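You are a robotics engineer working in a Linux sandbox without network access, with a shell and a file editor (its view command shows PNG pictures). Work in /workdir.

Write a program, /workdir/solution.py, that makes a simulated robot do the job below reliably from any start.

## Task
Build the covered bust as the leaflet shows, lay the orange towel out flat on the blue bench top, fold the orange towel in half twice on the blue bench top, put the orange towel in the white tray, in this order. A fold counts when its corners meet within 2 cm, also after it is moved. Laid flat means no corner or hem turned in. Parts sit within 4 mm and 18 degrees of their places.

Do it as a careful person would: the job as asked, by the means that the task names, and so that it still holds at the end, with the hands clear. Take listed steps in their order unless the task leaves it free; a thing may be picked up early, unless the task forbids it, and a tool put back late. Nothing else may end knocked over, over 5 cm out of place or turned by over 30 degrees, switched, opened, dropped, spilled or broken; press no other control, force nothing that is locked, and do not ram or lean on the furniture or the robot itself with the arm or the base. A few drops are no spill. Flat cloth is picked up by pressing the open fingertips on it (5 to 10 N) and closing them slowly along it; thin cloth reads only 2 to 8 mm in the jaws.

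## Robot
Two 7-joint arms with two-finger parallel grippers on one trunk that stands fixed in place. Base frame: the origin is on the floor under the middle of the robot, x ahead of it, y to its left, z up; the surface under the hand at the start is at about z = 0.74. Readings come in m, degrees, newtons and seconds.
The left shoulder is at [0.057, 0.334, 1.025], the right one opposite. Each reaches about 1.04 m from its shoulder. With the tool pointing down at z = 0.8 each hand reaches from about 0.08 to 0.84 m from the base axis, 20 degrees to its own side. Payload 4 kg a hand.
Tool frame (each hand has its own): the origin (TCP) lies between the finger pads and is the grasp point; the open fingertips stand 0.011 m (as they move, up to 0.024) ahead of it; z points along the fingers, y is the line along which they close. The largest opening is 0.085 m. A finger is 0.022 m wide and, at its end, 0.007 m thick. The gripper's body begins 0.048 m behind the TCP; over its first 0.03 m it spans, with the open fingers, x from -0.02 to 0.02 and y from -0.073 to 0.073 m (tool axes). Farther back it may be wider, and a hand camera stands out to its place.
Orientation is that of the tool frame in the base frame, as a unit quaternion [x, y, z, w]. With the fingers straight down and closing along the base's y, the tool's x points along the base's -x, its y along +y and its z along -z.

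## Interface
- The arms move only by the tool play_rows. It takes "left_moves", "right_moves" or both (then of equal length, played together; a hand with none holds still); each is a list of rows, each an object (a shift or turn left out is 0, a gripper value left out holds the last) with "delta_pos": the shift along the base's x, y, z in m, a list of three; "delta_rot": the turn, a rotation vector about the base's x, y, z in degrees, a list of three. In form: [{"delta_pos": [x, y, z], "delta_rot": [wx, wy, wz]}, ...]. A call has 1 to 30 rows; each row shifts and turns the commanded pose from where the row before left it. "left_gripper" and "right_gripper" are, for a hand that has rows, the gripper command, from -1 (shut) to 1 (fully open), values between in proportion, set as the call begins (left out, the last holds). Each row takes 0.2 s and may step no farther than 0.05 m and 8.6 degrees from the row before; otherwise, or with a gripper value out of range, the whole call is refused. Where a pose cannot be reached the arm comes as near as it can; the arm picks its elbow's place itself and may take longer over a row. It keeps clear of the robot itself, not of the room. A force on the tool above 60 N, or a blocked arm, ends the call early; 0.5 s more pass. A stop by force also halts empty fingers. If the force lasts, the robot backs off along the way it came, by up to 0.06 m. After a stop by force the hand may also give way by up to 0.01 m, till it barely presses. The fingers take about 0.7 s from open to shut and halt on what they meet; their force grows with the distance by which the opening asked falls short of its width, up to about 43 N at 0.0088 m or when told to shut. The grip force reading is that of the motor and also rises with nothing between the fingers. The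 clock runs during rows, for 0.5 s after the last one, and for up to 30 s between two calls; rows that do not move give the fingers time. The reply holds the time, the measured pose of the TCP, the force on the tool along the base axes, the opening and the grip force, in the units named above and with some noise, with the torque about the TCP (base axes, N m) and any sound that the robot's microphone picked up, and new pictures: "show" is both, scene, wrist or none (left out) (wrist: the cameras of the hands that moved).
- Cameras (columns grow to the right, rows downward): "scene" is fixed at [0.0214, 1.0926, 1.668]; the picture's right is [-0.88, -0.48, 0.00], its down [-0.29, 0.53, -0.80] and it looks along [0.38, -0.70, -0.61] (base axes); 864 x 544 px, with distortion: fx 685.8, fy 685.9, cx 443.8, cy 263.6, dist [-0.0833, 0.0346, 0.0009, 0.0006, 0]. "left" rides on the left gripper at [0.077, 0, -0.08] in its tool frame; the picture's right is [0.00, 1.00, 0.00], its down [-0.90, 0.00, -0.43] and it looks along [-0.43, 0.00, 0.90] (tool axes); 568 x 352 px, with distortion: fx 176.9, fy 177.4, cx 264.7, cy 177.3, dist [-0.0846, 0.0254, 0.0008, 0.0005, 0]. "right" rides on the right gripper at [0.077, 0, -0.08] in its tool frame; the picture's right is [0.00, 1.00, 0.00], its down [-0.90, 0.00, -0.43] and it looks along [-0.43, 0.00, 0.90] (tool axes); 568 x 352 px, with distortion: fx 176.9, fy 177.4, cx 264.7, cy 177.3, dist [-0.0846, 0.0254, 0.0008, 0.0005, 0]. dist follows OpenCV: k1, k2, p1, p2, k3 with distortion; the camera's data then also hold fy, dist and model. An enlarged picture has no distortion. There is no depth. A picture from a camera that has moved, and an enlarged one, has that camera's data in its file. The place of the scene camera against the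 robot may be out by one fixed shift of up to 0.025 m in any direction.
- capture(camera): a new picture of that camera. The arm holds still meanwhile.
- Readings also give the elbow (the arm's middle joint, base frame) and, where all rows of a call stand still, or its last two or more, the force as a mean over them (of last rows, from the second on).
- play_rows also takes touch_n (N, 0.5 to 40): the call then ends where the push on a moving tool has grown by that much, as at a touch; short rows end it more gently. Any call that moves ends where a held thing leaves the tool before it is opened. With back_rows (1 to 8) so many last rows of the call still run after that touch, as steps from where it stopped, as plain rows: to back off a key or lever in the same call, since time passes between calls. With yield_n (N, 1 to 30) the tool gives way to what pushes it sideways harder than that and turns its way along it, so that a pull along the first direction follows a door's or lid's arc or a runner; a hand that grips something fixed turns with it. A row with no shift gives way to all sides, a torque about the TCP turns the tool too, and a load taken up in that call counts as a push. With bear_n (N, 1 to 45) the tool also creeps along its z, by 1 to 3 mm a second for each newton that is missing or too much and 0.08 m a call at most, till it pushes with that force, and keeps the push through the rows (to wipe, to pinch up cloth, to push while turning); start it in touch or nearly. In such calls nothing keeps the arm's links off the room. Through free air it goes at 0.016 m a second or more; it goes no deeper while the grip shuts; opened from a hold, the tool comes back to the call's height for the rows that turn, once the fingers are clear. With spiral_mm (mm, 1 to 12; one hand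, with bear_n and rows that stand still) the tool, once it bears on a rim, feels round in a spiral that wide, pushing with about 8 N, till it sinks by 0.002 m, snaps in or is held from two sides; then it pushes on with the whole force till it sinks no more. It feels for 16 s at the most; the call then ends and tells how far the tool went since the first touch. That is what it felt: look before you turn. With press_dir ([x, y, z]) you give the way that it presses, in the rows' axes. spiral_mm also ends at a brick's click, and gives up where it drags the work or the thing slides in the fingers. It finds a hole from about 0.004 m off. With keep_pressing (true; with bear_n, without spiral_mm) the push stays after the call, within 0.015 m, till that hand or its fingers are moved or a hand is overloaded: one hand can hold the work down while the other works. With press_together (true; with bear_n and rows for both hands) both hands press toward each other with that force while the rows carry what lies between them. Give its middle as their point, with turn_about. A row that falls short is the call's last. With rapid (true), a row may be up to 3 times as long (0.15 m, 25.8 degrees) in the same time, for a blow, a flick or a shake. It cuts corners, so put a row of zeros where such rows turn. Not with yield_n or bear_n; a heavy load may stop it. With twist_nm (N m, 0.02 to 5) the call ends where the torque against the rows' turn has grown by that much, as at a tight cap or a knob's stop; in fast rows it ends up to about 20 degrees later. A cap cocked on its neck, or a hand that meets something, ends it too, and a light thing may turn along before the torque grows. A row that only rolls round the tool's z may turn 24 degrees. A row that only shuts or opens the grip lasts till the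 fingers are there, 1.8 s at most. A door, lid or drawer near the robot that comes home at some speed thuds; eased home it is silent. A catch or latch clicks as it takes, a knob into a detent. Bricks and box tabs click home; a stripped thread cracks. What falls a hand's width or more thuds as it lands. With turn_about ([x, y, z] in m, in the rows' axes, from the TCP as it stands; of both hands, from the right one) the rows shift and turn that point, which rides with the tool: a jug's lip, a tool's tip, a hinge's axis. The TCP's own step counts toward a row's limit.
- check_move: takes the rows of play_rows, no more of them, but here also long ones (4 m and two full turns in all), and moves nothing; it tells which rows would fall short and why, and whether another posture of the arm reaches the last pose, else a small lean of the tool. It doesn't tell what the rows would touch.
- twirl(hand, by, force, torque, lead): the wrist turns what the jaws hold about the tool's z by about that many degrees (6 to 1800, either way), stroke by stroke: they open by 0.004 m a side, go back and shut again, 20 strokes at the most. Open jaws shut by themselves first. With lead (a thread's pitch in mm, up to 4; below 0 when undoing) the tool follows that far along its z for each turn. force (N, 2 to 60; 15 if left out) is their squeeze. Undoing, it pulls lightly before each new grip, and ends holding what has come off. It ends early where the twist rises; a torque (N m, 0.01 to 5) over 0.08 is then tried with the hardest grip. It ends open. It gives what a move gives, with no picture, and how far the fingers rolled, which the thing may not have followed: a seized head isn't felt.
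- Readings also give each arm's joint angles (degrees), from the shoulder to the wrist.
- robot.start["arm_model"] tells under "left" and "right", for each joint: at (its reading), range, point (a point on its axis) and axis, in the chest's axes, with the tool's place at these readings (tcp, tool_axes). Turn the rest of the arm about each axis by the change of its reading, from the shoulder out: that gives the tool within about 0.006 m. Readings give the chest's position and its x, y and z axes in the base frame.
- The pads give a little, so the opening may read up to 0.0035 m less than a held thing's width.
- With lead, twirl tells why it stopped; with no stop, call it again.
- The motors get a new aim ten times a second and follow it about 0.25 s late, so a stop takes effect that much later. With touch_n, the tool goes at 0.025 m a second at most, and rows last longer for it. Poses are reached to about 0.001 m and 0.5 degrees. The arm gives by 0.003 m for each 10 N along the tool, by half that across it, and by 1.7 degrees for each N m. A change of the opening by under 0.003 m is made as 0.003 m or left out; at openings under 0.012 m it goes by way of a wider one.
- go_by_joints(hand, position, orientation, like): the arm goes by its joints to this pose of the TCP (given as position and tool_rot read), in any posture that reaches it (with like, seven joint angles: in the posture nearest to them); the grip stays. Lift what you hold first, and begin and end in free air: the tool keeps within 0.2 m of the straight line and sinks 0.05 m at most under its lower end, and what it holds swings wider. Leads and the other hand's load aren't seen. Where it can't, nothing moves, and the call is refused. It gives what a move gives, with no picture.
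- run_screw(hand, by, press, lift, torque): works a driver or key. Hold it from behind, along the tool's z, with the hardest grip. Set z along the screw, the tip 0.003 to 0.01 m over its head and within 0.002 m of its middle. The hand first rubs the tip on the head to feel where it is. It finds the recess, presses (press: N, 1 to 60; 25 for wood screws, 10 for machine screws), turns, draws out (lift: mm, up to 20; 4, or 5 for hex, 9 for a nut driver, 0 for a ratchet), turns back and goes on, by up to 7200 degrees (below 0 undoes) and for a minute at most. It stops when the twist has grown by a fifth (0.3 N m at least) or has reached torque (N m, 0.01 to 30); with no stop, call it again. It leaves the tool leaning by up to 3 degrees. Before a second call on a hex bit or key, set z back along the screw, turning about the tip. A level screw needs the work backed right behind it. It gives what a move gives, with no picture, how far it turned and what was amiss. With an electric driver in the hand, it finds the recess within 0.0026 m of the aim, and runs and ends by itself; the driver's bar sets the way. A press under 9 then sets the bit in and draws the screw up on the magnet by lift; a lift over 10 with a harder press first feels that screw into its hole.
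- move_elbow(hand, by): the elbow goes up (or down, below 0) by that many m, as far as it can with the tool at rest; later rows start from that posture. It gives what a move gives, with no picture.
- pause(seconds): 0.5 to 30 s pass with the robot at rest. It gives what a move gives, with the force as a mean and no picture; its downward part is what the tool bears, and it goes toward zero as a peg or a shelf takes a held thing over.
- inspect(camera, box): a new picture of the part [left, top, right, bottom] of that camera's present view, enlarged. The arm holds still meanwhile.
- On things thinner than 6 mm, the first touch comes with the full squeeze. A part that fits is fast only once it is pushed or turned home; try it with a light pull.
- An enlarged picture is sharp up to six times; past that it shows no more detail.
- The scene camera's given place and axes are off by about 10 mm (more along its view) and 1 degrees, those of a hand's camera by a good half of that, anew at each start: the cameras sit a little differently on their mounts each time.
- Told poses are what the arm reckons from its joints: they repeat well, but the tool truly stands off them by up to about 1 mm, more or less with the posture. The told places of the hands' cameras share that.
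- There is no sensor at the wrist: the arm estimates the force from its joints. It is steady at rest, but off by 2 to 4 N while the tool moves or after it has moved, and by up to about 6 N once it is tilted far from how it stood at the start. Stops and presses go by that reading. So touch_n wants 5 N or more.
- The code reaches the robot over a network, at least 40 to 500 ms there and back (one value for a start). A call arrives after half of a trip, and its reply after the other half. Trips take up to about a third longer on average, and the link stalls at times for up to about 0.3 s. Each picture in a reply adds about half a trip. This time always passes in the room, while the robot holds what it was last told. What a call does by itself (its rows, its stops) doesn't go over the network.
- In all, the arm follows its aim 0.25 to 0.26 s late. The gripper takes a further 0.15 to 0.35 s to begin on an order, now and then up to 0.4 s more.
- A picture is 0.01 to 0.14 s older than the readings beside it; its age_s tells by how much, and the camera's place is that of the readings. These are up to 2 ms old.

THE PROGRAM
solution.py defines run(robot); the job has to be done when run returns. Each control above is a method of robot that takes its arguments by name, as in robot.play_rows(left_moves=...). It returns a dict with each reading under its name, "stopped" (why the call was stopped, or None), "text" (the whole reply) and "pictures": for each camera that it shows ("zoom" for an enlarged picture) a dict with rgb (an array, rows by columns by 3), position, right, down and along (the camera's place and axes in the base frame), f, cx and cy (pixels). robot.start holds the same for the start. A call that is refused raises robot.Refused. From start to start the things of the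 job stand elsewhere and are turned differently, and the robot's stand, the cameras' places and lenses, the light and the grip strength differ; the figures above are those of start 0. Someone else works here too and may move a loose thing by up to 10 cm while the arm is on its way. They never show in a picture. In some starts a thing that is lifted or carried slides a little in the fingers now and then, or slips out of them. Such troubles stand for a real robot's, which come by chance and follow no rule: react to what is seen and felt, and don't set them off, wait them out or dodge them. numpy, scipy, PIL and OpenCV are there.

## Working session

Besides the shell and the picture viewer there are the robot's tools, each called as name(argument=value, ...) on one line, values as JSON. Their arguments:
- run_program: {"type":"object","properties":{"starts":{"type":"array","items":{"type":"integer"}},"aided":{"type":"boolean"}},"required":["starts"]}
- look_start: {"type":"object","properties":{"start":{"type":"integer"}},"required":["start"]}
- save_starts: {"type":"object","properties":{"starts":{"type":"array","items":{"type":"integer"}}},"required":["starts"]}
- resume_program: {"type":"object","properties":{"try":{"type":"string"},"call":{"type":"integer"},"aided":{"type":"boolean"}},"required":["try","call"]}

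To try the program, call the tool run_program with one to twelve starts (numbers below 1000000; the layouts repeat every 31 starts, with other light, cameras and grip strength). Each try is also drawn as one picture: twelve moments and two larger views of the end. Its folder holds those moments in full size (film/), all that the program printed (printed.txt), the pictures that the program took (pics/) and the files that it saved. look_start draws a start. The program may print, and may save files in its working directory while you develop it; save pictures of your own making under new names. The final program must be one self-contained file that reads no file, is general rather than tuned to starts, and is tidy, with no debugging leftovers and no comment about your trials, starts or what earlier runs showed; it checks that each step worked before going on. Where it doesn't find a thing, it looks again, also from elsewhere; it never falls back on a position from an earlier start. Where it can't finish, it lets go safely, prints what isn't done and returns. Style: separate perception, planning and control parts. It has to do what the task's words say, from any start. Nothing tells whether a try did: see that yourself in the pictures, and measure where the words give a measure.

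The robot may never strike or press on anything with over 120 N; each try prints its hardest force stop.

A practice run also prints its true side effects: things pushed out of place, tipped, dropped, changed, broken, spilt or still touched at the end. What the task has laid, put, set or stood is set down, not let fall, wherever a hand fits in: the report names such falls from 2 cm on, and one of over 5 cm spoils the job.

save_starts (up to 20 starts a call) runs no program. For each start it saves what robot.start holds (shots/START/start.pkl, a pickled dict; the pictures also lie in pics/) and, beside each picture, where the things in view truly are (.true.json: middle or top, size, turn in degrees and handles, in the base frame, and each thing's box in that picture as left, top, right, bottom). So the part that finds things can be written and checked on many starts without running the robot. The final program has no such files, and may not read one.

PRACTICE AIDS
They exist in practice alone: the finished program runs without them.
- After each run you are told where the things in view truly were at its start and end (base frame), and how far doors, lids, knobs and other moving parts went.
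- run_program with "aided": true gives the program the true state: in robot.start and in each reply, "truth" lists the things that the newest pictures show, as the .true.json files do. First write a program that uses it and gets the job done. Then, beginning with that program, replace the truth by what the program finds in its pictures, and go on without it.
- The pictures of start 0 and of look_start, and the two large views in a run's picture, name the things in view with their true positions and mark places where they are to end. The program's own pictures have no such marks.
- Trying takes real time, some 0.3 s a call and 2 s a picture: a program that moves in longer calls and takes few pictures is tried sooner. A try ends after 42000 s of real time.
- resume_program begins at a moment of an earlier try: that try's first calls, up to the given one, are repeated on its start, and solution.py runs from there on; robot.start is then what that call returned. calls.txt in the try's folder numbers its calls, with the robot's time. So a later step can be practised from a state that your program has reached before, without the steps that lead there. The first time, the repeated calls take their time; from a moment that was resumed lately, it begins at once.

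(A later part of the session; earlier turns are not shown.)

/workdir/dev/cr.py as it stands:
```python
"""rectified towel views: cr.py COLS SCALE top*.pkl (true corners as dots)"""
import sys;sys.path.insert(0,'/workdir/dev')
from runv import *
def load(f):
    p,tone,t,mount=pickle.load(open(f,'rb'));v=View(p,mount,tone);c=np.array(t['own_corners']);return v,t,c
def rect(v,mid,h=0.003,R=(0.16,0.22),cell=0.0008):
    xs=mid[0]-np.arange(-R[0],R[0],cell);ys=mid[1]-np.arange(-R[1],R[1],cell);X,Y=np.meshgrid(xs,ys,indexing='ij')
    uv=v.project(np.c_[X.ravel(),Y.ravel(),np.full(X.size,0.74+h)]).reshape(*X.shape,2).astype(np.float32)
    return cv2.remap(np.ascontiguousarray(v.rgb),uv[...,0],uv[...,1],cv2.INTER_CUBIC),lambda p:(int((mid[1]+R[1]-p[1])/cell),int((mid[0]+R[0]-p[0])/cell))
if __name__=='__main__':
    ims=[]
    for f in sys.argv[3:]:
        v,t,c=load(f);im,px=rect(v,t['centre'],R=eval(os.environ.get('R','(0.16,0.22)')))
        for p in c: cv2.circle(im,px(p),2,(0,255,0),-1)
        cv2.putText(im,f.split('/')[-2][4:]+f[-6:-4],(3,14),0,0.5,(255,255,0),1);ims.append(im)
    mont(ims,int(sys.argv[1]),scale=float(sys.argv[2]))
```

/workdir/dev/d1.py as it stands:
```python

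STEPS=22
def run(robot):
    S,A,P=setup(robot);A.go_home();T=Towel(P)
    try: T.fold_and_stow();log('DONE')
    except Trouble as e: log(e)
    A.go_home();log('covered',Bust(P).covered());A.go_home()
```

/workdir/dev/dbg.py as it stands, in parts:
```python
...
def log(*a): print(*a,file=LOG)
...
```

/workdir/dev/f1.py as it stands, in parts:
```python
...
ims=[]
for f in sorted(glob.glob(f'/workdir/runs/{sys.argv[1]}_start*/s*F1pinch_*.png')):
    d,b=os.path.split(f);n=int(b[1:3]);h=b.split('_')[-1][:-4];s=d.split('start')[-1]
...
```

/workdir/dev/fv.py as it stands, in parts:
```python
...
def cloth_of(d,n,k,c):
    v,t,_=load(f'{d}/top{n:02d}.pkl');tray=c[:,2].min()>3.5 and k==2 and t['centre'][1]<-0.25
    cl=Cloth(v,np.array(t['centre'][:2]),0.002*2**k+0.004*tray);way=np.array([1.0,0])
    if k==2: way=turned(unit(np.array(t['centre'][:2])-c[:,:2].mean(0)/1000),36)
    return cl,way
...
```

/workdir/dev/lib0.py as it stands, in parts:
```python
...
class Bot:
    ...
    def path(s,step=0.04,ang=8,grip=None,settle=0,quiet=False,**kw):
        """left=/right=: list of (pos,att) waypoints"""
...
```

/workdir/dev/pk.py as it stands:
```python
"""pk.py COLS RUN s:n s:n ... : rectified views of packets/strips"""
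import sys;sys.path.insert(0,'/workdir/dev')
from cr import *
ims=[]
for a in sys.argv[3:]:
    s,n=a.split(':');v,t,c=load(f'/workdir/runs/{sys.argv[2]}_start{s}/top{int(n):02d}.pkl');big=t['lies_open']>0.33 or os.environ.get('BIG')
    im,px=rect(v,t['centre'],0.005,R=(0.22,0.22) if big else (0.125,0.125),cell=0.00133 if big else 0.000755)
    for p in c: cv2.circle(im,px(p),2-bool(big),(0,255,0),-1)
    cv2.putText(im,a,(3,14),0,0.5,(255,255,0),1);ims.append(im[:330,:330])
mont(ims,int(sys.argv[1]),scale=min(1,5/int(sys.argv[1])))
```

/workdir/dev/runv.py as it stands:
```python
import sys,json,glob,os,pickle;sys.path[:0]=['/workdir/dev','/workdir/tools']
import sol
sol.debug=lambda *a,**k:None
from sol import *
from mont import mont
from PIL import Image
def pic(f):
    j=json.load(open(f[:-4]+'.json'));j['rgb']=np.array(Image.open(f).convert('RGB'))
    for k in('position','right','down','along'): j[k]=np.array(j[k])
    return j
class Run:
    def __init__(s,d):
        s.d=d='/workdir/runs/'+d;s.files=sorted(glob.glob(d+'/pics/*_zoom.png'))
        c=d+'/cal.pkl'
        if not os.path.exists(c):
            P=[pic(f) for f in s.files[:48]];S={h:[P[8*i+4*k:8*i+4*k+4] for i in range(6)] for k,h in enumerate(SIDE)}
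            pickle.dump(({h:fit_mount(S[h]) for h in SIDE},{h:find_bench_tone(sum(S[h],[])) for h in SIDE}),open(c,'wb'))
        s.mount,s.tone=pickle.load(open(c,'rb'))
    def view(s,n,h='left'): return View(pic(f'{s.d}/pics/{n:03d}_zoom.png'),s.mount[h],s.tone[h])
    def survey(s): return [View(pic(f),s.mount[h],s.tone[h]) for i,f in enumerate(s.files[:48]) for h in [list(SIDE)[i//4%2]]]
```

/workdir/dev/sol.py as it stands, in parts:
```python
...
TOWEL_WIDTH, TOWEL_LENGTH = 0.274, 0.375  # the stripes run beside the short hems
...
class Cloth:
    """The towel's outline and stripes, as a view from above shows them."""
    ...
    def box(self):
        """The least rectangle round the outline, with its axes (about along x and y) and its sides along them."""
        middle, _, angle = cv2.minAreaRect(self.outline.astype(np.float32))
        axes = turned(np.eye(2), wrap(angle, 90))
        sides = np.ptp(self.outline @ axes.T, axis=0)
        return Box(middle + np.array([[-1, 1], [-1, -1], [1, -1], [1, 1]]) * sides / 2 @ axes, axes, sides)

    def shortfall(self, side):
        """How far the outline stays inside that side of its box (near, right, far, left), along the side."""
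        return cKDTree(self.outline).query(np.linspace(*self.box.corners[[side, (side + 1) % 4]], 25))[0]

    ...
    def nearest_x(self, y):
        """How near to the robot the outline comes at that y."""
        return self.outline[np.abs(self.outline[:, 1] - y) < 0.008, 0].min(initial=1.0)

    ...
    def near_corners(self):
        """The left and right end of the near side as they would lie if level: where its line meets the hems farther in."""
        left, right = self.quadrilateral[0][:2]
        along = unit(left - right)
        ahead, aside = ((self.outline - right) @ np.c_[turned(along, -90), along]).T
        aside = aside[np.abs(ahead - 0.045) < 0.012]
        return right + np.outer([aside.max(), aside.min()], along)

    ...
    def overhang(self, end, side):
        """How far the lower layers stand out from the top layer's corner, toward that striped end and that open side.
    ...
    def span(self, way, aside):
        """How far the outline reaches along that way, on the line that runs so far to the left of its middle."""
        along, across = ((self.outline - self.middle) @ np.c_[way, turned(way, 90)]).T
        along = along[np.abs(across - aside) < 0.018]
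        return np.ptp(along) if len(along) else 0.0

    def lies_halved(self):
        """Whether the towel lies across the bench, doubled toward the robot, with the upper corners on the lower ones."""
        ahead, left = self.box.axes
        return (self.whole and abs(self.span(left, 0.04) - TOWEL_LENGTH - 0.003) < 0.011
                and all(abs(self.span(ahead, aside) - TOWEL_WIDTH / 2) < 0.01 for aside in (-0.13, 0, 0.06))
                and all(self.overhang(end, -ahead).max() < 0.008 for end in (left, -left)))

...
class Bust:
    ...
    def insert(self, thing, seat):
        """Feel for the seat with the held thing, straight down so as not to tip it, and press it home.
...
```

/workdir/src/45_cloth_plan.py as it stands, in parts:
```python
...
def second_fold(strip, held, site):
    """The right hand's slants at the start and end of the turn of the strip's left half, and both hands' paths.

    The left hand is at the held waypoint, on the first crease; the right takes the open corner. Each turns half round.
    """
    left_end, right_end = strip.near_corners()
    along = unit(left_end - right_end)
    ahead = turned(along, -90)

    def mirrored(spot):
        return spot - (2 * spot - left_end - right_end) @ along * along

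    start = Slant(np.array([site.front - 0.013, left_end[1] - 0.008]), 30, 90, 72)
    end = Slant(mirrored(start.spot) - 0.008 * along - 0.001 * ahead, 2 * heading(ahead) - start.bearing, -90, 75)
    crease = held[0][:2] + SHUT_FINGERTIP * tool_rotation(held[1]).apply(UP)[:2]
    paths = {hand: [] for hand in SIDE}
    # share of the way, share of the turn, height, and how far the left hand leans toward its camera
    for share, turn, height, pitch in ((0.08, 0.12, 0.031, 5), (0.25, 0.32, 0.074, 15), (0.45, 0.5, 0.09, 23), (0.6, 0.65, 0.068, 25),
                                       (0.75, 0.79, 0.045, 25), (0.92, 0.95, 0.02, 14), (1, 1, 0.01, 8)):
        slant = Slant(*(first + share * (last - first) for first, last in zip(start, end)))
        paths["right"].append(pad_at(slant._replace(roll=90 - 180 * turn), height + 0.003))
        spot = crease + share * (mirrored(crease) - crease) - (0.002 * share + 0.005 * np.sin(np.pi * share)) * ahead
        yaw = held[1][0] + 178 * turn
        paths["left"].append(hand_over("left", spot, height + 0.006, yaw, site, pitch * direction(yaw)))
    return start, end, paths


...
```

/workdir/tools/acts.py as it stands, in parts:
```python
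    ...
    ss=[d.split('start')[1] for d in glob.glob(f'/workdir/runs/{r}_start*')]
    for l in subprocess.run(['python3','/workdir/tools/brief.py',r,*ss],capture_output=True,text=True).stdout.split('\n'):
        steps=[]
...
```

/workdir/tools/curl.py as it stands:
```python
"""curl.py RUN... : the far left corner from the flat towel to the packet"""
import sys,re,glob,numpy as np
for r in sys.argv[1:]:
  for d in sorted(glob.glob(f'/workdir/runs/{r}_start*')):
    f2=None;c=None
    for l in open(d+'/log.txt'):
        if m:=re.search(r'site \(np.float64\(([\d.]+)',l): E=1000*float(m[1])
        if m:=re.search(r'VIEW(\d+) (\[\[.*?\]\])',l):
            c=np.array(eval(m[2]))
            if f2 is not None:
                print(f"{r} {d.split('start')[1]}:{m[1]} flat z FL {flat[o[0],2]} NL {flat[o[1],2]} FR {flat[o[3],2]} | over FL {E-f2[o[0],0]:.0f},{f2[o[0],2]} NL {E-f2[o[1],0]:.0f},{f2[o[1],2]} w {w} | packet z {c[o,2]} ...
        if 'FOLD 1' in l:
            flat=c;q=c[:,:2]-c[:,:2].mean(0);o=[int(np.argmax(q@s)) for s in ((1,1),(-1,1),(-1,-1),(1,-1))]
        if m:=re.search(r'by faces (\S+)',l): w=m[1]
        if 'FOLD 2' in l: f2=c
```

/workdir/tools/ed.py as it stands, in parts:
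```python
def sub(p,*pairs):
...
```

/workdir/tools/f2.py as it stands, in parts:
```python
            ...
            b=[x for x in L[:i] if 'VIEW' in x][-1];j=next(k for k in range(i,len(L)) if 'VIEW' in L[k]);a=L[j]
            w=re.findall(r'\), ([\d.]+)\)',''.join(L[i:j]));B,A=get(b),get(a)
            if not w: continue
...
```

```bash
cd /workdir; python3 - <<'EOF'
import sys;sys.path.insert(0,'/workdir/tools')
from ed import sub
sub('src/45_cloth_plan.py',('''mirrored(start.spot) - 0.008 * along - 0.001 * ahead,''','''mirrored(start.spot) - 0.01 * along + 0.002 * ahead,'''))
EOF
sed -i 's/^STEPS=22/STEPS=28/' dev/d1.py; ./mk.sh d1
```

```text
(no output)
```

run_program(starts=[38,62,63,64,65,66,67,68,70,71,72,73], aided=true)

```text
start 38: the program ran to its end; ended at 611 s after 282 calls; force stops 0; side effects: none; picture: runs/114_start38/film.png
truly, at the start (base frame, m): walnut plinth middle [0.468, 0.316, 0.761], turned -23.0 degrees; grey bust neck middle [0.47, 0.124, 0.772], turned 58.0 degrees; grey bust head middle [0.375, 0.281, 0.773], turned 15.0 degrees; clear dust cover middle [0.48, 0.551, 0.825], turned -32.0 degrees; orange towel middle [0.527, -0.008, 0.758], its own corners [[0.485, 0.047, 0.742], [0.625, 0.079, 0.754], [0.577, -0.034, 0.746], [0.442, -0.11, 0.741]], 31% lying open; blue bench top top [0.67, 0.05, 0.74], turned -90.0 degrees; white tray top [0.51, -0.32, 0.744], turned -90.0 degrees; bust stand middle [0.615, 0.34, 0.757], turned -90.0 degrees; white tray middle [0.51, -0.32, 0.755], turned -90.0 degrees
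truly, at the end (base frame, m): walnut plinth middle [0.615, 0.317, 0.781], turned -1.0 degrees; grey bust neck middle [0.615, 0.322, 0.814], turned -92.0 degrees; grey bust head middle [0.615, 0.347, 0.863], turned -93.0 degrees; clear dust cover middle [0.614, 0.341, 0.839], turned -33.0 degrees; orange towel middle [0.507, -0.313, 0.747], its own corners [[0.411, -0.258, 0.75], [0.419, -0.258, 0.751], [0.417, -0.244, 0.745], [0.413, -0.248, 0.75]], 27% lying open; blue bench top top [0.67, 0.05, 0.74], turned -90.0 degrees; white tray top [0.51, -0.32, 0.744], turned -90.0 degrees; white tray middle [0.51, -0.32, 0.755], turned -90.0 degrees; bust stand middle [0.615, 0.34, 0.757], turned -90.0 degrees

start 62: the program ran to its end; ended at 1264 s after 630 calls; force stops 0; side effects: none; picture: runs/114_start62/film.png
truly, at the start (base frame, m): walnut plinth middle [0.505, 0.332, 0.761], turned -121.0 degrees; grey bust neck middle [0.436, 0.429, 0.772], turned 59.0 degrees; grey bust head middle [0.427, 0.18, 0.773], turned -22.0 degrees; clear dust cover middle [0.668, 0.507, 0.825], turned 28.0 degrees; orange towel middle [0.556, -0.039, 0.758], its own corners [[0.532, 0.002, 0.741], [0.645, 0.035, 0.761], [0.614, -0.051, 0.775], [0.482, -0.156, 0.741]], 30% lying open; blue bench top top [0.72, 0.0, 0.74], turned -90.0 degrees; white tray top [0.56, -0.37, 0.744], turned -90.0 degrees; bust stand middle [0.665, 0.29, 0.757], turned -90.0 degrees; white tray middle [0.56, -0.37, 0.755], turned -90.0 degrees
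truly, at the end (base frame, m): walnut plinth middle [0.665, 0.268, 0.781], turned -91.0 degrees; grey bust neck middle [0.665, 0.273, 0.814], turned -91.0 degrees; grey bust head middle [0.665, 0.299, 0.863], turned -89.0 degrees; clear dust cover middle [0.665, 0.289, 0.839], turned 27.0 degrees; orange towel middle [0.563, -0.365, 0.748], its own corners [[0.478, -0.298, 0.754], [0.473, -0.3, 0.749], [0.474, -0.298, 0.746], [0.479, -0.295, 0.745]], 26% lying open; blue bench top top [0.72, 0.0, 0.74], turned -90.0 degrees; white tray top [0.56, -0.37, 0.744], turned -90.0 degrees; white tray middle [0.56, -0.37, 0.755], turned -90.0 degrees; bust stand middle [0.665, 0.29, 0.757], turned -90.0 degrees

start 63: the program ran to its end; ended at 625 s after 292 calls; force stops 0; side effects: none; picture: runs/114_start63/film.png
truly, at the start (base frame, m): walnut plinth middle [0.424, 0.153, 0.761], turned -116.0 degrees; grey bust neck middle [0.521, 0.388, 0.772], turned -122.0 degrees; grey bust head middle [0.532, 0.096, 0.773], turned 123.0 degrees; clear dust cover middle [0.708, 0.323, 0.825], turned -138.0 degrees; orange towel middle [0.571, -0.214, 0.759], its own corners [[0.532, -0.182, 0.741], [0.63, -0.111, 0.754], [0.62, -0.21, 0.769], [0.516, -0.348, 0.741]], 30% lying open; blue bench top top [0.72, -0.15, 0.74], turned -90.0 degrees; white tray top [0.56, -0.52, 0.744], turned -90.0 degrees; bust stand middle [0.665, 0.14, 0.757], turned -90.0 degrees; white tray middle [0.56, -0.52, 0.755], turned -90.0 degrees; leaflet middle [0.876, -0.218, 0.873], turned -78.0 degrees
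truly, at the end (base frame, m): walnut plinth middle [0.666, 0.118, 0.781], turned -91.0 degrees; grey bust neck middle [0.665, 0.124, 0.814], turned -90.0 degrees; grey bust head middle [0.665, 0.15, 0.863], turned -90.0 degrees; clear dust cover middle [0.665, 0.14, 0.839], turned -139.0 degrees; orange towel middle [0.543, -0.513, 0.747], its own corners [[0.451, -0.447, 0.746], [0.455, -0.447, 0.751], [0.461, -0.444, 0.745], [0.452, -0.451, 0.745]], 27% lying open; blue bench top top [0.72, -0.15, 0.74], turned -90.0 degrees; white tray top [0.56, -0.52, 0.744], turned -90.0 degrees; white tray middle [0.56, -0.52, 0.755], turned -90.0 degrees

start 64: the program ran to its end; ended at 1595 s after 698 calls; force stops 0; side effects: none; picture: runs/114_start64/film.png
truly, at the start (base frame, m): walnut plinth middle [0.529, 0.041, 0.761], turned 63.0 degrees; grey bust neck middle [0.482, -0.082, 0.772], turned -139.0 degrees; grey bust head middle [0.544, 0.184, 0.773], turned 48.0 degrees; clear dust cover middle [0.771, 0.335, 0.825], turned -172.0 degrees; orange towel middle [0.677, -0.173, 0.76], its own corners [[0.634, -0.127, 0.743], [0.724, -0.065, 0.76], [0.81, -0.209, 0.753], [0.608, -0.3, 0.741]], 32% lying open; blue bench top top [0.77, -0.15, 0.74], turned -90.0 degrees; white tray top [0.61, -0.52, 0.744], turned -90.0 degrees; white tray middle [0.61, -0.52, 0.755], turned -90.0 degrees; bust stand middle [0.715, 0.14, 0.757], turned -90.0 degrees; leaflet middle [0.92, -0.25, 0.873], turned -73.0 degrees
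truly, at the end (base frame, m): walnut plinth middle [0.716, 0.118, 0.781], turned 89.0 degrees; grey bust neck middle [0.716, 0.123, 0.814], turned -92.0 degrees; grey bust head middle [0.716, 0.149, 0.863], turned -89.0 degrees; clear dust cover middle [0.716, 0.142, 0.839], turned -173.0 degrees; orange towel middle [0.58, -0.166, 0.742], its own corners [[0.707, -0.358, 0.755], [0.437, -0.348, 0.741], [0.449, 0.029, 0.741], [0.714, -0.004, 0.741]], 99% lying open; blue bench top top [0.77, -0.15, 0.74], turned -90.0 degrees; white tray top [0.61, -0.52, 0.744], turned -90.0 degrees

start 65: the program ran to its end; ended at 1507 s after 742 calls; force stops 0; side effects: none; picture: runs/114_start65/film.png
truly, at the start (base frame, m): walnut plinth middle [0.504, 0.395, 0.761], turned -114.0 degrees; grey bust neck middle [0.469, 0.294, 0.772], turned 137.0 degrees; grey bust head middle [0.494, 0.187, 0.773], turned 116.0 degrees; clear dust cover middle [0.636, 0.362, 0.825], turned -97.0 degrees; orange towel middle [0.568, -0.152, 0.757], its own corners [[0.524, -0.119, 0.741], [0.623, -0.063, 0.752], [0.652, -0.154, 0.789], [0.509, -0.29, 0.741]], 34% lying open; blue bench top top [0.72, -0.1, 0.74], turned -90.0 degrees; white tray top [0.56, -0.47, 0.744], turned -90.0 degrees; bust stand middle [0.665, 0.19, 0.757], turned -90.0 degrees
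truly, at the end (base frame, m): walnut plinth middle [0.665, 0.168, 0.781], turned 178.0 degrees; grey bust neck middle [0.665, 0.174, 0.814], turned -92.0 degrees; grey bust head middle [0.665, 0.2, 0.863], turned -91.0 degrees; clear dust cover middle [0.665, 0.191, 0.839], turned -97.0 degrees; orange towel middle [0.614, -0.072, 0.746], its own corners [[0.566, 0.106, 0.745], [0.565, 0.073, 0.756], [0.539, -0.247, 0.741], [0.548, -0.228, 0.744]], 44% lying open; blue bench top top [0.72, -0.1, 0.74], turned -90.0 degrees; white tray top [0.56, -0.47, 0.744], turned -90.0 degrees; white tray middle [0.56, -0.47, 0.755], turned -90.0 degrees

start 66: the program ran to its end; ended at 1260 s after 651 calls; force stops 0; side effects: none; picture: runs/114_start66/film.png
truly, at the start (base frame, m): walnut plinth middle [0.52, 0.414, 0.761], turned 36.0 degrees; grey bust neck middle [0.529, 0.272, 0.772], turned 62.0 degrees; grey bust head middle [0.59, 0.171, 0.773], turned 95.0 degrees; clear dust cover middle [0.729, 0.473, 0.825], turned -143.0 degrees; orange towel middle [0.665, -0.068, 0.759], its own corners [[0.633, -0.01, 0.741], [0.769, -0.004, 0.756], [0.706, -0.095, 0.756], [0.555, -0.162, 0.741]], 31% lying open; blue bench top top [0.77, -0.05, 0.74], turned -90.0 degrees; white tray top [0.61, -0.42, 0.744], turned -90.0 degrees; bust stand middle [0.715, 0.24, 0.757], turned -90.0 degrees; white tray middle [0.61, -0.42, 0.755], turned -90.0 degrees
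truly, at the end (base frame, m): walnut plinth middle [0.716, 0.218, 0.781], turned -1.0 degrees; grey bust neck middle [0.716, 0.224, 0.814], turned -93.0 degrees; grey bust head middle [0.718, 0.25, 0.863], turned -92.0 degrees; clear dust cover middle [0.715, 0.239, 0.839], turned -143.0 degrees; orange towel middle [0.599, -0.075, 0.742], its own corners [[0.461, 0.114, 0.744], [0.723, 0.11, 0.759], [0.729, -0.262, 0.758], [0.467, -0.252, 0.747]], 96% lying open; blue bench top top [0.77, -0.05, 0.74], turned -90.0 degrees; white tray top [0.61, -0.42, 0.744], turned -90.0 degrees; white tray middle [0.61, -0.42, 0.755], turned -90.0 degrees

start 67: the program ran to its end; ended at 583 s after 283 calls; force stops 0; side effects: none; picture: runs/114_start67/film.png
truly, at the start (base frame, m): walnut plinth middle [0.495, 0.329, 0.761], turned -165.0 degrees; grey bust neck middle [0.598, 0.328, 0.772], turned -34.0 degrees; grey bust head middle [0.536, 0.19, 0.773], turned 81.0 degrees; clear dust cover middle [0.644, 0.464, 0.825], turned -102.0 degrees; orange towel middle [0.654, -0.065, 0.758], its own corners [[0.619, -0.019, 0.741], [0.747, 0.034, 0.756], [0.72, -0.073, 0.77], [0.588, -0.175, 0.741]], 32% lying open; blue bench top top [0.77, -0.05, 0.74], turned -90.0 degrees; white tray top [0.61, -0.42, 0.744], turned -90.0 degrees; bust stand middle [0.715, 0.24, 0.757], turned -90.0 degrees
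truly, at the end (base frame, m): walnut plinth middle [0.716, 0.218, 0.781], turned -91.0 degrees; grey bust neck middle [0.716, 0.224, 0.814], turned -91.0 degrees; grey bust head middle [0.715, 0.25, 0.863], turned -89.0 degrees; clear dust cover middle [0.714, 0.24, 0.839], turned -103.0 degrees; orange towel middle [0.602, -0.417, 0.747], its own corners [[0.51, -0.353, 0.747], [0.513, -0.352, 0.748], [0.52, -0.35, 0.745], [0.512, -0.352, 0.745]], 27% lying open; blue bench top top [0.77, -0.05, 0.74], turned -90.0 degrees; white tray top [0.61, -0.42, 0.744], turned -90.0 degrees; white tray middle [0.61, -0.42, 0.755], turned -90.0 degrees

start 68: the program ran to its end; ended at 1206 s after 600 calls; force stops 0; side effects: none; picture: runs/114_start68/film.png
truly, at the start (base frame, m): walnut plinth middle [0.42, 0.542, 0.761], turned -26.0 degrees; grey bust neck middle [0.59, 0.495, 0.772], turned 21.0 degrees; grey bust head middle [0.543, 0.291, 0.773], turned -93.0 degrees; clear dust cover middle [0.74, 0.471, 0.825], turned 166.0 degrees; orange towel middle [0.669, -0.003, 0.76], its own corners [[0.632, 0.027, 0.741], [0.718, 0.101, 0.759], [0.723, -0.003, 0.758], [0.605, -0.134, 0.741]], 30% lying open; blue bench top top [0.72, 0.0, 0.74], turned -90.0 degrees; white tray top [0.56, -0.37, 0.744], turned -90.0 degrees; white tray middle [0.56, -0.37, 0.755], turned -90.0 degrees; bust stand middle [0.665, 0.29, 0.757], turned -90.0 degrees; leaflet middle [0.872, -0.097, 0.873], turned -86.0 degrees
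truly, at the end (base frame, m): walnut plinth middle [0.666, 0.268, 0.781], turned -2.0 degrees; grey bust neck middle [0.666, 0.274, 0.814], turned -92.0 degrees; grey bust head middle [0.666, 0.3, 0.863], turned -91.0 degrees; clear dust cover middle [0.667, 0.289, 0.839], turned 165.0 degrees; orange towel middle [0.481, 0.1, 0.744], its own corners [[0.484, -0.095, 0.741], [0.472, -0.081, 0.743], [0.553, 0.198, 0.75], [0.452, 0.161, 0.741]], 47% lying open; blue bench top top [0.72, 0.0, 0.74], turned -90.0 degrees; white tray top [0.56, -0.37, 0.744], turned -90.0 degrees; white tray middle [0.56, -0.37, 0.755], turned -90.0 degrees; bust stand middle [0.665, 0.29, 0.757], turned -90.0 degrees

start 70: the program ran to its end; ended at 610 s after 317 calls; force stops 0; side effects: none; picture: runs/114_start70/film.png
truly, at the start (base frame, m): walnut plinth middle [0.509, 0.326, 0.761], turned 104.0 degrees; grey bust neck middle [0.6, 0.34, 0.772], turned -108.0 degrees; grey bust head middle [0.464, 0.158, 0.773], turned 123.0 degrees; clear dust cover middle [0.707, 0.463, 0.825], turned 5.0 degrees; orange towel middle [0.634, -0.067, 0.76], its own corners [[0.614, -0.021, 0.741], [0.73, -0.023, 0.762], [0.661, -0.086, 0.776], [0.519, -0.152, 0.741]], 29% lying open; blue bench top top [0.77, 0.0, 0.74], turned -90.0 degrees; white tray top [0.61, -0.37, 0.744], turned -90.0 degrees; bust stand middle [0.715, 0.29, 0.757], turned -90.0 degrees
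truly, at the end (base frame, m): walnut plinth middle [0.716, 0.267, 0.781], turned 179.0 degrees; grey bust neck middle [0.716, 0.272, 0.814], turned -94.0 degrees; grey bust head middle [0.718, 0.298, 0.863], turned -92.0 degrees; clear dust cover middle [0.715, 0.29, 0.839], turned 4.0 degrees; orange towel middle [0.595, -0.365, 0.747], its own corners [[0.502, -0.301, 0.746], [0.505, -0.301, 0.748], [0.513, -0.301, 0.745], [0.503, -0.303, 0.745]], 27% lying open; blue bench top top [0.77, 0.0, 0.74], turned -90.0 degrees; white tray top [0.61, -0.37, 0.744], turned -90.0 degrees; white tray middle [0.61, -0.37, 0.755], turned -90.0 degrees

start 71: the program ran to its end; ended at 982 s after 475 calls; force stops 0; side effects: none; picture: runs/114_start71/film.png
truly, at the start (base frame, m): walnut plinth middle [0.552, 0.253, 0.761], turned -163.0 degrees; grey bust neck middle [0.596, 0.389, 0.772], turned 78.0 degrees; grey bust head middle [0.575, 0.111, 0.773], turned -65.0 degrees; clear dust cover middle [0.735, 0.426, 0.825], turned -176.0 degrees; orange towel middle [0.629, -0.119, 0.758], its own corners [[0.608, -0.066, 0.741], [0.75, -0.051, 0.751], [0.694, -0.164, 0.759], [0.528, -0.199, 0.741]], 33% lying open; blue bench top top [0.77, -0.05, 0.74], turned -90.0 degrees; white tray top [0.61, -0.42, 0.744], turned -90.0 degrees; bust stand middle [0.715, 0.24, 0.757], turned -90.0 degrees; white tray middle [0.61, -0.42, 0.755], turned -90.0 degrees; leaflet middle [0.915, -0.164, 0.873], turned -81.0 degrees
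truly, at the end (base frame, m): walnut plinth middle [0.716, 0.217, 0.781], turned 178.0 degrees; grey bust neck middle [0.716, 0.223, 0.814], turned -93.0 degrees; grey bust head middle [0.717, 0.249, 0.863], turned -90.0 degrees; clear dust cover middle [0.715, 0.238, 0.839], turned -177.0 degrees; orange towel middle [0.61, -0.417, 0.748], its own corners [[0.524, -0.354, 0.745], [0.514, -0.361, 0.745], [0.514, -0.355, 0.747], [0.523, -0.351, 0.751]], 27% lying open; blue bench top top [0.77, -0.05, 0.74], turned -90.0 degrees; white tray top [0.61, -0.42, 0.744], turned -90.0 degrees; white tray middle [0.61, -0.42, 0.755], turned -90.0 degrees

start 72: the program ran to its end; ended at 1520 s after 736 calls; force stops 0; side effects: none; picture: runs/114_start72/film.png
truly, at the start (base frame, m): walnut plinth middle [0.436, 0.472, 0.761], turned -32.0 degrees; grey bust neck middle [0.614, 0.114, 0.772], turned -28.0 degrees; grey bust head middle [0.477, 0.071, 0.773], turned 123.0 degrees; clear dust cover middle [0.721, 0.448, 0.825], turned 96.0 degrees; orange towel middle [0.652, -0.021, 0.756], its own corners [[0.615, 0.015, 0.741], [0.714, 0.071, 0.753], [0.715, -0.016, 0.748], [0.584, -0.163, 0.741]], 33% lying open; blue bench top top [0.72, 0.0, 0.74], turned -90.0 degrees; white tray top [0.56, -0.37, 0.744], turned -90.0 degrees; bust stand middle [0.665, 0.29, 0.757], turned -90.0 degrees; white tray middle [0.56, -0.37, 0.755], turned -90.0 degrees
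truly, at the end (base frame, m): walnut plinth middle [0.666, 0.268, 0.781], turned 0.0 degrees; grey bust neck middle [0.666, 0.274, 0.814], turned -92.0 degrees; grey bust head middle [0.667, 0.3, 0.863], turned -91.0 degrees; clear dust cover middle [0.664, 0.29, 0.839], turned 95.0 degrees; orange towel middle [0.606, -0.105, 0.749], its own corners [[0.614, -0.233, 0.746], [0.496, -0.162, 0.746], [0.686, 0.081, 0.741], [0.471, -0.047, 0.745]], 46% lying open; blue bench top top [0.72, 0.0, 0.74], turned -90.0 degrees; white tray top [0.56, -0.37, 0.744], turned -90.0 degrees; white tray middle [0.56, -0.37, 0.755], turned -90.0 degrees; bust stand middle [0.665, 0.29, 0.757], turned -90.0 degrees

start 73: the program ran to its end; ended at 1092 s after 557 calls; force stops 0; side effects: none; picture: runs/114_start73/film.png
truly, at the start (base frame, m): walnut plinth middle [0.427, 0.291, 0.761], turned -64.0 degrees; grey bust neck middle [0.509, 0.335, 0.772], turned -102.0 degrees; grey bust head middle [0.476, 0.161, 0.773], turned -6.0 degrees; clear dust cover middle [0.632, 0.376, 0.825], turned 82.0 degrees; orange towel middle [0.659, -0.127, 0.758], its own corners [[0.638, -0.073, 0.741], [0.754, -0.086, 0.767], [0.705, -0.148, 0.751], [0.541, -0.203, 0.741]], 29% lying open; blue bench top top [0.72, -0.1, 0.74], turned -90.0 degrees; white tray top [0.56, -0.47, 0.744], turned -90.0 degrees; bust stand middle [0.665, 0.19, 0.757], turned -90.0 degrees
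truly, at the end (base frame, m): walnut plinth middle [0.666, 0.168, 0.781], turned -1.0 degrees; grey bust neck middle [0.666, 0.174, 0.814], turned -93.0 degrees; grey bust head middle [0.667, 0.2, 0.863], turned -91.0 degrees; clear dust cover middle [0.666, 0.188, 0.839], turned 81.0 degrees; orange towel middle [0.516, -0.131, 0.742], its own corners [[0.635, -0.291, 0.759], [0.381, -0.291, 0.749], [0.378, 0.056, 0.741], [0.63, 0.051, 0.757]], 95% lying open; blue bench top top [0.72, -0.1, 0.74], turned -90.0 degrees; white tray top [0.56, -0.47, 0.744], turned -90.0 degrees; white tray middle [0.56, -0.47, 0.755], turned -90.0 degrees
```

```bash
cd /workdir; python3 tools/brief.py 114 38 62 63 64 65 66 67 68 70 71 72 73; python3 tools/stows.py 114; python3 tools/curl.py 114 | cut -c5-
```

```text
s38: 1:31 T 2:51 S 3:95/10 d3 4:100/8 F1 5:50/14P25 H8 6:50/12P25 H-1 (2.6) F2 7:26/6S7 Q slide 8:26/8S7 Q slide 9:25/9S7 Q stow (4.0) 10:27/7S16 Q 11:27/10S16 DONE
s62: 1:30 T 2:46 S 3:95/38 Lf 4:97/33 L 5:98/9 d0 6:99/9 F1 7:50/12P40 H3 (2.8) F2 8:26/3S9 Q slide SLIP 9:26/3S8 Q slide SLIP 10:25/5S6 Q stow (4.8) 11:27/7S18 T 12:38/68P10 L 13:40/77P20 L 14:39 L 15:39 T 16:54 L 17:51 Lf 18:82 Lf 19:84 d3 20:92/9 d2 21:96/15 L 22:96/22 Lf 23:98/12 F1 24:51/17P29 H6 25:51/14P26 H1 (2.8) F2 26:27/3S16 Q slide 27:26/7S16 Q slide SLIP 28:25/4S9 Q stow (6.4) 29:26/3S10 Q 30:26/10S10 DONE
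s63: 1:30 T 2:69 L 3:98/8 d2 4:100/5 F1 5:50/14P4 H3 (2.9) F2 6:26/4S5 Q slide SLIP 7:26/3S5 Q slide SLIP 8:25/2S5 Q stow (4.3) 9:27/5S11 Q 10:27/8S11 DONE
s64: 1:32 T 2:39 Lf short 3:97/7 F1 miss 4:96/10 F1 5:50/17P11 H-4 (3.2) F2 6:26/8S14 Q slide 7:26/8S16 Q slide 8:26/8S14 Q stow (4.4) 9:27/9S15 T 10:28 T 11:57 miss 12:57 T 13:60 Lf 14:70 S 15:84 L short 16:96/9 d2 17:100/7 F1 18:51/20P30 19:52/31P28 miss 20:50/27P27 L short 21:53/16P46 Lf short 22:46 Lf short 23:50/22P30 T 24:49 L short 25:50/5P21 Lf short 26:64 Lf short 27:81 T 28:64 Lf 29:77 Lf short 30:98/13 d2 FAIL
s65: 1:34 T 2:60 L 3:93/10 d2 4:95/5 d0 5:94/5 Lf 6:100/6 F1 7:51/13P28 H3 (2.6) F2 8:26/4S11 Q slide 9:26/3S12 Q slide 10:26/4S11 Q stow (5.9) 11:27/12S21 T 12:27 miss 13:27 T 14:34/40P48 Lf 15:39/59P21 Lf 16:40/26P48 giveup T 17:47 SLIP T! 18:28 T 19:43 T 20:77 Lf 21:75 SLIP giveup T 22:36 miss 23:36 T 24:52 S 25:71cut 26:71cut 27:71 S 28:88 Lf 29:99/7 F1 30:49/12P24 H5 short short 31:49/12P24 H5 short short 32:49/12P24 H4 short short 33:49/11P24 H4 short short 34:51/7P18 T 35:43 L FAIL short
s66: 1:31 Lf short 2:46 S 3:90/40 Lf short 4:99/4 F1 miss 5:98/3 F1 6:49 7:52/13P43 T 8:38 Lf 9:54 giveup T 10:35 Lf 11:48 T 12:46 T 13:53 T 14:51 T 15:36 T 16:36 T 17:32 T 18:39 L short 19:57 Lf 20:98/9 F1 miss 21:89/13 d2 22:98/15 d1 23:97/13 Lf 24:99/10 F1 miss 25:95/8 d2 26:97/24 Lf 27:88 d2 28:89/9 d0 29:90/9 Lf FAIL short
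s67: 1:32 T 2:64 L 3:94/8 d2 4:97/3 F1 5:50/13P4 H5 (2.5) F2 6:26/3S5 Q slide 7:27/4S4 Q slide 8:27/4S5 Q stow (4.0) 9:27/4S11 Q 10:27/11S11 DONE
s68: 1:30 S 2:48 L 3:78 Sf 4:81 miss 5:81 Lf 6:97/17 d2 7:100/16 d3 8:99/15 Lf 9:100/6 F1 10:49/18P5 11:51/8P3 T 12:49 Lf 13:94/7 d2 14:96/12 d3 15:96/12 miss 16:91/10 Lf 17:97/4 d3 18:96/7 d1 19:96/5 Lf 20:97/7 d2 21:97/7 d3 22:97/6 Lf 23:100/5 F1 24:50/11P22 25:52/6P6 T 26:43 Lf 27:96/13 d1 28:98/12 d2 29:98/8 F1 30:48/12P29 H-9 31:51/11P36 T FAIL
s70: 1:29 T 2:72cut 3:72 L 4:98/12 F1 miss 5:97/8 d2 6:100/5 F1 7:50/13P8 H7 8:50/12P8 H-0 (2.4) F2 9:26/4S6 Q slide SLIP 10:25/4S7 Q slide SLIP 11:25/4S6 Q stow (5.9) 12:27/4S11 Q 13:27/12S11 DONE
s71: 1:33 T 2:53 Lf short 3:53 Lf 4:58 miss 5:57 miss 6:57 T 7:50 Lf 8:64 Lf 9:86 Lf 10:99/17 d3 11:100/19 Lf 12:97/8 d2 13:100/7 F1 miss 14:98/6 F1 15:50/16P3 H-3 (3.6) F2 16:26/3S10 Q slide 17:25/3S10 Q slide 18:27/4S10 Q stow (5.3) 19:27/5S15 Q 20:27/9S15 DONE
s72: 1:33 Lf 2:40 S 3:93/33 L 4:99/11 F1 5:50/12P38 6:51/3P30 SLIP T! 7:17 T 8:24 miss 9:24 T 10:35 Lf 11:68 S 12:78 Sf 13:81 T 14:48 T 15:37 giveup T 16:44 Lf 17:54 Lf 18:64 miss 19:63 Lf 20:89/41 Lf 21:98/9 F1 22:49/13P16 H-8 23:51/6P16 miss 24:50/11P17 L 25:52/7P33 Lf 26:98/7 d2 27:99/5 F1 28:49/13P2 H-6 (3.2) F2 29:27/14S18 T 30:40 T 31:43 L FAIL
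s73: 1:29 Lf short 2:53 S 3:77 L 4:81 SLIP T! 5:30cut 6:30 T 7:65 L 8:79 S 9:86 d3 10:92/31 Lf 11:93/13 d3 12:94/13 d2 13:94/13 Lf 14:93/5 d3 15:93/6 d1 16:92/6 Lf 17:92/14 d3 18:94/14 d2 19:93/15 Lf 20:93/7 d2 21:95/7 d1 22:95/7 Lf 23:92/16 d2 24:95/16 d3 25:95/16 Lf 26:94/7 d2 27:96/6 d1 28:95/7 Lf 29:94/15 d2 FAIL

38:7 F2 7 -2,-1,3 3,-3,4 0,1,0 0,3,2 ok
38:10 ST 16 4,-6,5 -4,-6,6 -2,8,0 2,4,5 ok h -4 DONE
62:8 F2 9 2,1,2 -4,0,0 4,-3,4 0,3,3 ok
62:11 ST 18 4,-5,2 -1,-6,0 -7,9,4 4,2,3
62:26 F2 16 4,-4,14 0,1,6 -2,3,1 -2,1,0 ok
62:29 ST 10 -2,0,9 3,-2,4 2,0,1 -3,3,0 ok h 2 DONE
63:6 F2 5 0,2,3 2,0,4 0,-2,0 -2,-1,2 ok
63:9 ST 11 4,0,1 0,0,6 -6,3,0 3,-4,0 ok h -1 DONE
64:6 F2 14 8,-3,5 2,5,5 -4,-1,1 -5,0,0 ok
64:9 ST 15 -8,4,7 6,-2,6 3,-2,1 -2,1,0
65:8 F2 11 5,-1,9 -3,2,3 1,0,2 -2,-2,0 ok
65:11 ST 21 -10,10,7 4,-2,3 6,-3,2 1,-4,0
67:6 F2 5 -2,2,2 2,0,3 0,-2,0 0,1,1 ok
67:9 ST 11 4,-1,2 1,0,3 -6,2,0 2,0,0 ok h -1 DONE
70:9 F2 6 0,2,2 2,0,3 1,-2,0 -3,2,1 ok
70:12 ST 11 4,0,1 1,0,3 -7,0,0 3,-2,0 ok h -0 DONE
71:16 F2 10 -3,-1,0 -4,0,1 1,2,5 6,0,4 ok
71:19 ST 15 -5,1,0 5,-6,0 5,0,2 -4,4,6 ok h 2 DONE
72:29 F2 18 5,6,8 1,8,8 -3,-7,1 -4,-7,0
38:7 flat z FL 1 NL 1 FR 1 | over FL 14,13 NL 21,15 w 2.6 | packet z [5 4 3 1] xy [[4, -3], [2, 2], [-2, 0]]
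62:8 flat z FL 4 NL 29 FR 9 | over FL 19,-12 NL 24,26 w 2.8 | packet z [5 4 3 1] xy [[3, -8], [-3, -4], [-1, -6]]
62:26 flat z FL 15 NL 10 FR 20 | over FL 17,-14 NL 25,10 w 2.8 | packet z [15  7  2  1] xy [[5, -6], [0, -2], [-2, 0]]
63:6 flat z FL 1 NL 2 FR 1 | over FL 26,-7 NL 28,-5 w 2.9 | packet z [5 4 3 1] xy [[-2, -1], [-4, 0], [-1, 3]]
64:6 flat z FL 16 NL 1 FR 21 | over FL 16,-19 NL 24,-15 w 3.2 | packet z [6 6 2 1] xy [[3, -13], [-5, -7], [1, -1]]
65:8 flat z FL 17 NL 14 FR 22 | over FL 18,-20 NL 28,6 w 2.6 | packet z [10  4  3  1] xy [[-1, -7], [-4, 1], [-2, -3]]
67:6 flat z FL 4 NL 2 FR 1 | over FL 26,-4 NL 30,-2 w 2.5 | packet z [4 3 2 1] xy [[-2, -1], [-4, 2], [-3, 1]]
70:9 flat z FL 1 NL 1 FR 1 | over FL 19,5 NL 23,7 w 2.4 | packet z [4 3 2 1] xy [[-2, -1], [-4, 1], [-4, 4]]
71:16 flat z FL 1 NL 1 FR 14 | over FL 22,-12 NL 24,-12 w 3.6 | packet z [5 6 2 1] xy [[-1, -9], [-3, -4], [-1, 1]]
72:29 flat z FL 3 NL 1 FR 1 | over FL 20,-16 NL 22,-15 w 3.2 | packet z [9 9 2 1] xy [[-13, -9], [-15, -5], [0, -1]]
```

```bash
cd /workdir; cp -r src dev/src_v5; for s in 38 62 63 64 65 66 67 68 70 71 72 73; do grep -A1 "FOLD 1" runs/114_start$s/log.txt | grep pinched | sed -E "s/array\([^)]*\), //g; s/ \| w.*//; s/^#[0-9]+ t[0-9]+ pinched//; s/[]('[)]//g; s/left, //; s/, right,//" | tr '\n' ';' | sed "s/^/s$s:/"; echo; done; grep -h "SHORT" runs/114_start*/log.txt | sed -E 's/row [0-9]+//g; s/short by.*//; s/out of reach, approached as far as the arm can//' | sort | uniq -c | sort -rn | head; BIG=1 python3 dev/pk.py 5 114 64:18 66:6 68:10 68:24 68:30 72:5 72:22 73:14 73:20 73:26
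```

```text
s38: 2.3 2.3;
s62: 2.8 2.8; 2.8 2.8;
s63: 2.4 2.9;
s64: 2.4 1.2; 2.4 2.8; 2.4 2.4;
s65: 2.3 2.3; 2.3 2.6;
s66: 0.0 2.3; 2.0 2.3; 0.4 3.2; 0.0 1.3;
s67: 2.7 2.5;
s68: 2.5 2.9; 2.9 2.5; 2.2 2.5;
s70: 0.0 2.1; 2.8 2.8;
s71: 2.7 0.0; 2.4 2.7;
s72: 2.8 2.8; 2.8 2.8; 2.8 2.8;

     16   SHORT left hand :  (: joint 4 at its end (1 is at the shoulder); 
      8   SHORT right hand :  (: the arm would meet the robot's body; 
```

View /workdir/view/a.png

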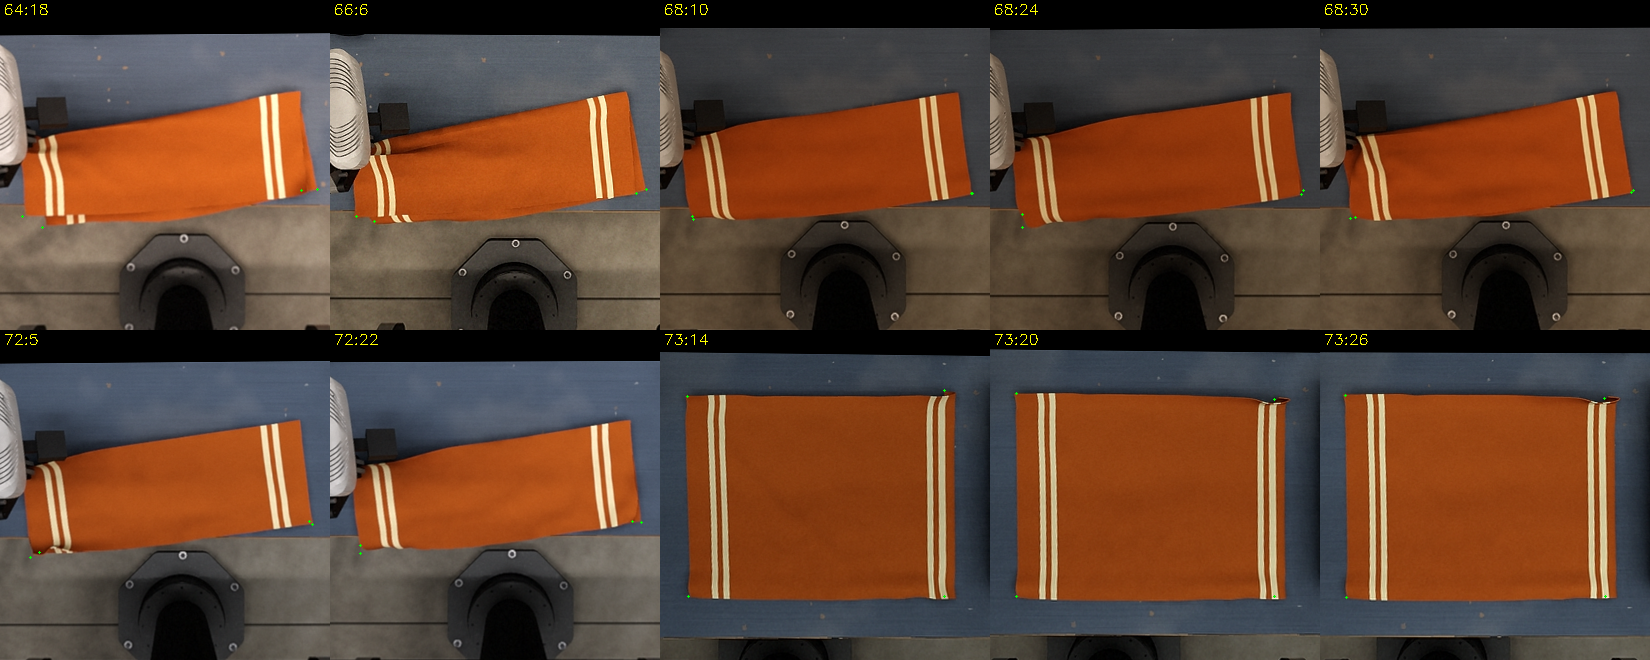

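```bash
cd /workdir; cat > tools/strips.py <<'EOF'
import sys;sys.path.insert(0,'/workdir/dev')
from cr import *
import re,glob
for d in sorted(glob.glob(f'/workdir/runs/{sys.argv[1]}_start*')):
    want=False
    for l in open(d+'/log.txt'):
        if m:=re.search(r'site \(np.float64\(([\d.]+)',l): E=float(m[1])
        if 'FOLD 1' in l: want=True
        if 'pinched' in l and want and min(map(float,re.findall(r'\), ([\d.]+)\)',l)))<=1.4: want=False
        if (m:=re.search(r'VIEW(\d+)',l)) and want:
            want=False;n=int(m[1]);v,t,c=load(f'{d}/top{n:02d}.pkl');s=Cloth(v,np.array(t['centre']),0.003);ah,le=s.box.axes;c=c[np.argsort(-c[:,1])];k=s.near_corners();I=lambda x:np.round(1000*np.array(x)).astype(int)
            print(d.split('start')[1],n,int(s.lies_halved()),'len',I(s.span(le,0.04)-TOWEL_LENGTH-0.003),'w',I([s.span(ah,a)-TOWEL_WIDTH/2 for a in(-0.13,0,0.06)]),'oh',I([s.overhang(e,-ah) for e in(le,-le)]).ravel(),'over',I([E-s.nearest_x(k[0][1]-0.008),E-k[0][0]]),'true',I(c[:2]-[E,k[0][1],.74]).ravel(),I(c[2]-c[3]))
EOF
python3 tools/strips.py 114
```

```text
38 5 1 len 1 w [2 2 2] oh [ 1  2  0 -1] over [32 32] true [-30  -3   9 -22  -6   8] [ 4 11 22]
62 7 1 len 1 w [3 5 3] oh [ 3  4 -1  2] over [27 35] true [-19   3 -12 -24  -9  26] [ 1  6 -2]
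62 24 1 len 1 w [3 4 1] oh [ 5  2 -1  1] over [30 30] true [-18   0 -19 -31  -6   6] [-2  2  8]
63 5 1 len -1 w [2 3 2] oh [1 3 2 2] over [27 32] true [-28  -1  -5 -26  -3  -7] [0 4 2]
64 5 1 len -1 w [1 5 5] oh [6 2 0 1] over [20 28] true [-16   4 -19 -24  -3 -15] [-1  1 -2]
64 18 0 len 11 w [1 5 0] oh [-1 17 13  1] over [15 30] true [-13   4  -1 -27 -22  -6] [-2 21 19]
65 7 1 len 3 w [4 6 4] oh [ 3  3 -1 -1] over [26 31] true [-17   0 -20 -27  -6   6] [ 2  3 -5]
65 30 1 len 2 w [2 0 0] oh [ 1  3  5 -1] over [28 30] true [-30  -2   5 -16 -11 -12] [ 0  9 15]
66 6 0 len 11 w [ 0  1 -4] oh [ 1 12 13  2] over [13 26] true [ -9   1  13 -15 -23 -31] [-5 14  2]
67 5 1 len 2 w [3 3 2] oh [2 3 1 1] over [29 31] true [-30  -4  -2 -26  -4  -4] [-4  1  0]
68 10 1 len 1 w [2 2 0] oh [1 7 2 0] over [13 24] true [-12  -7 -19 -16  -8 -17] [-1  2  2]
68 24 0 len 4 w [2 4 1] oh [1 8 4 1] over [24 26] true [-24  -6  -8  -7  -6 -20] [-5  3  0]
68 30 1 len 0 w [ 1  1 -7] oh [1 3 3 0] over [14 26] true [-14   1  -5 -13  -6 -33] [-2  3  1]
70 7 1 len 2 w [2 3 2] oh [0 2 3 2] over [31 32] true [-30  -1   3 -26  -3   1] [-4  5  4]
71 15 1 len 4 w [3 5 3] oh [3 5 1 2] over [22 24] true [-24  -2 -12 -22  -3 -12] [-2  2  1]
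72 5 0 len 1 w [2 5 3] oh [ 3 13 -1  0] over [20 28] true [-24   1 -11 -17 -11  24] [ 4  4 -2]
72 22 1 len 0 w [2 3 1] oh [0 6 3 0] over [16 27] true [-20  -2 -15 -11  -2 -19] [ 1 12 10]
72 28 1 len 1 w [2 3 1] oh [2 2 2 0] over [18 22] true [-20  -2 -16 -21  -4 -15] [ 0  1 -2]
```

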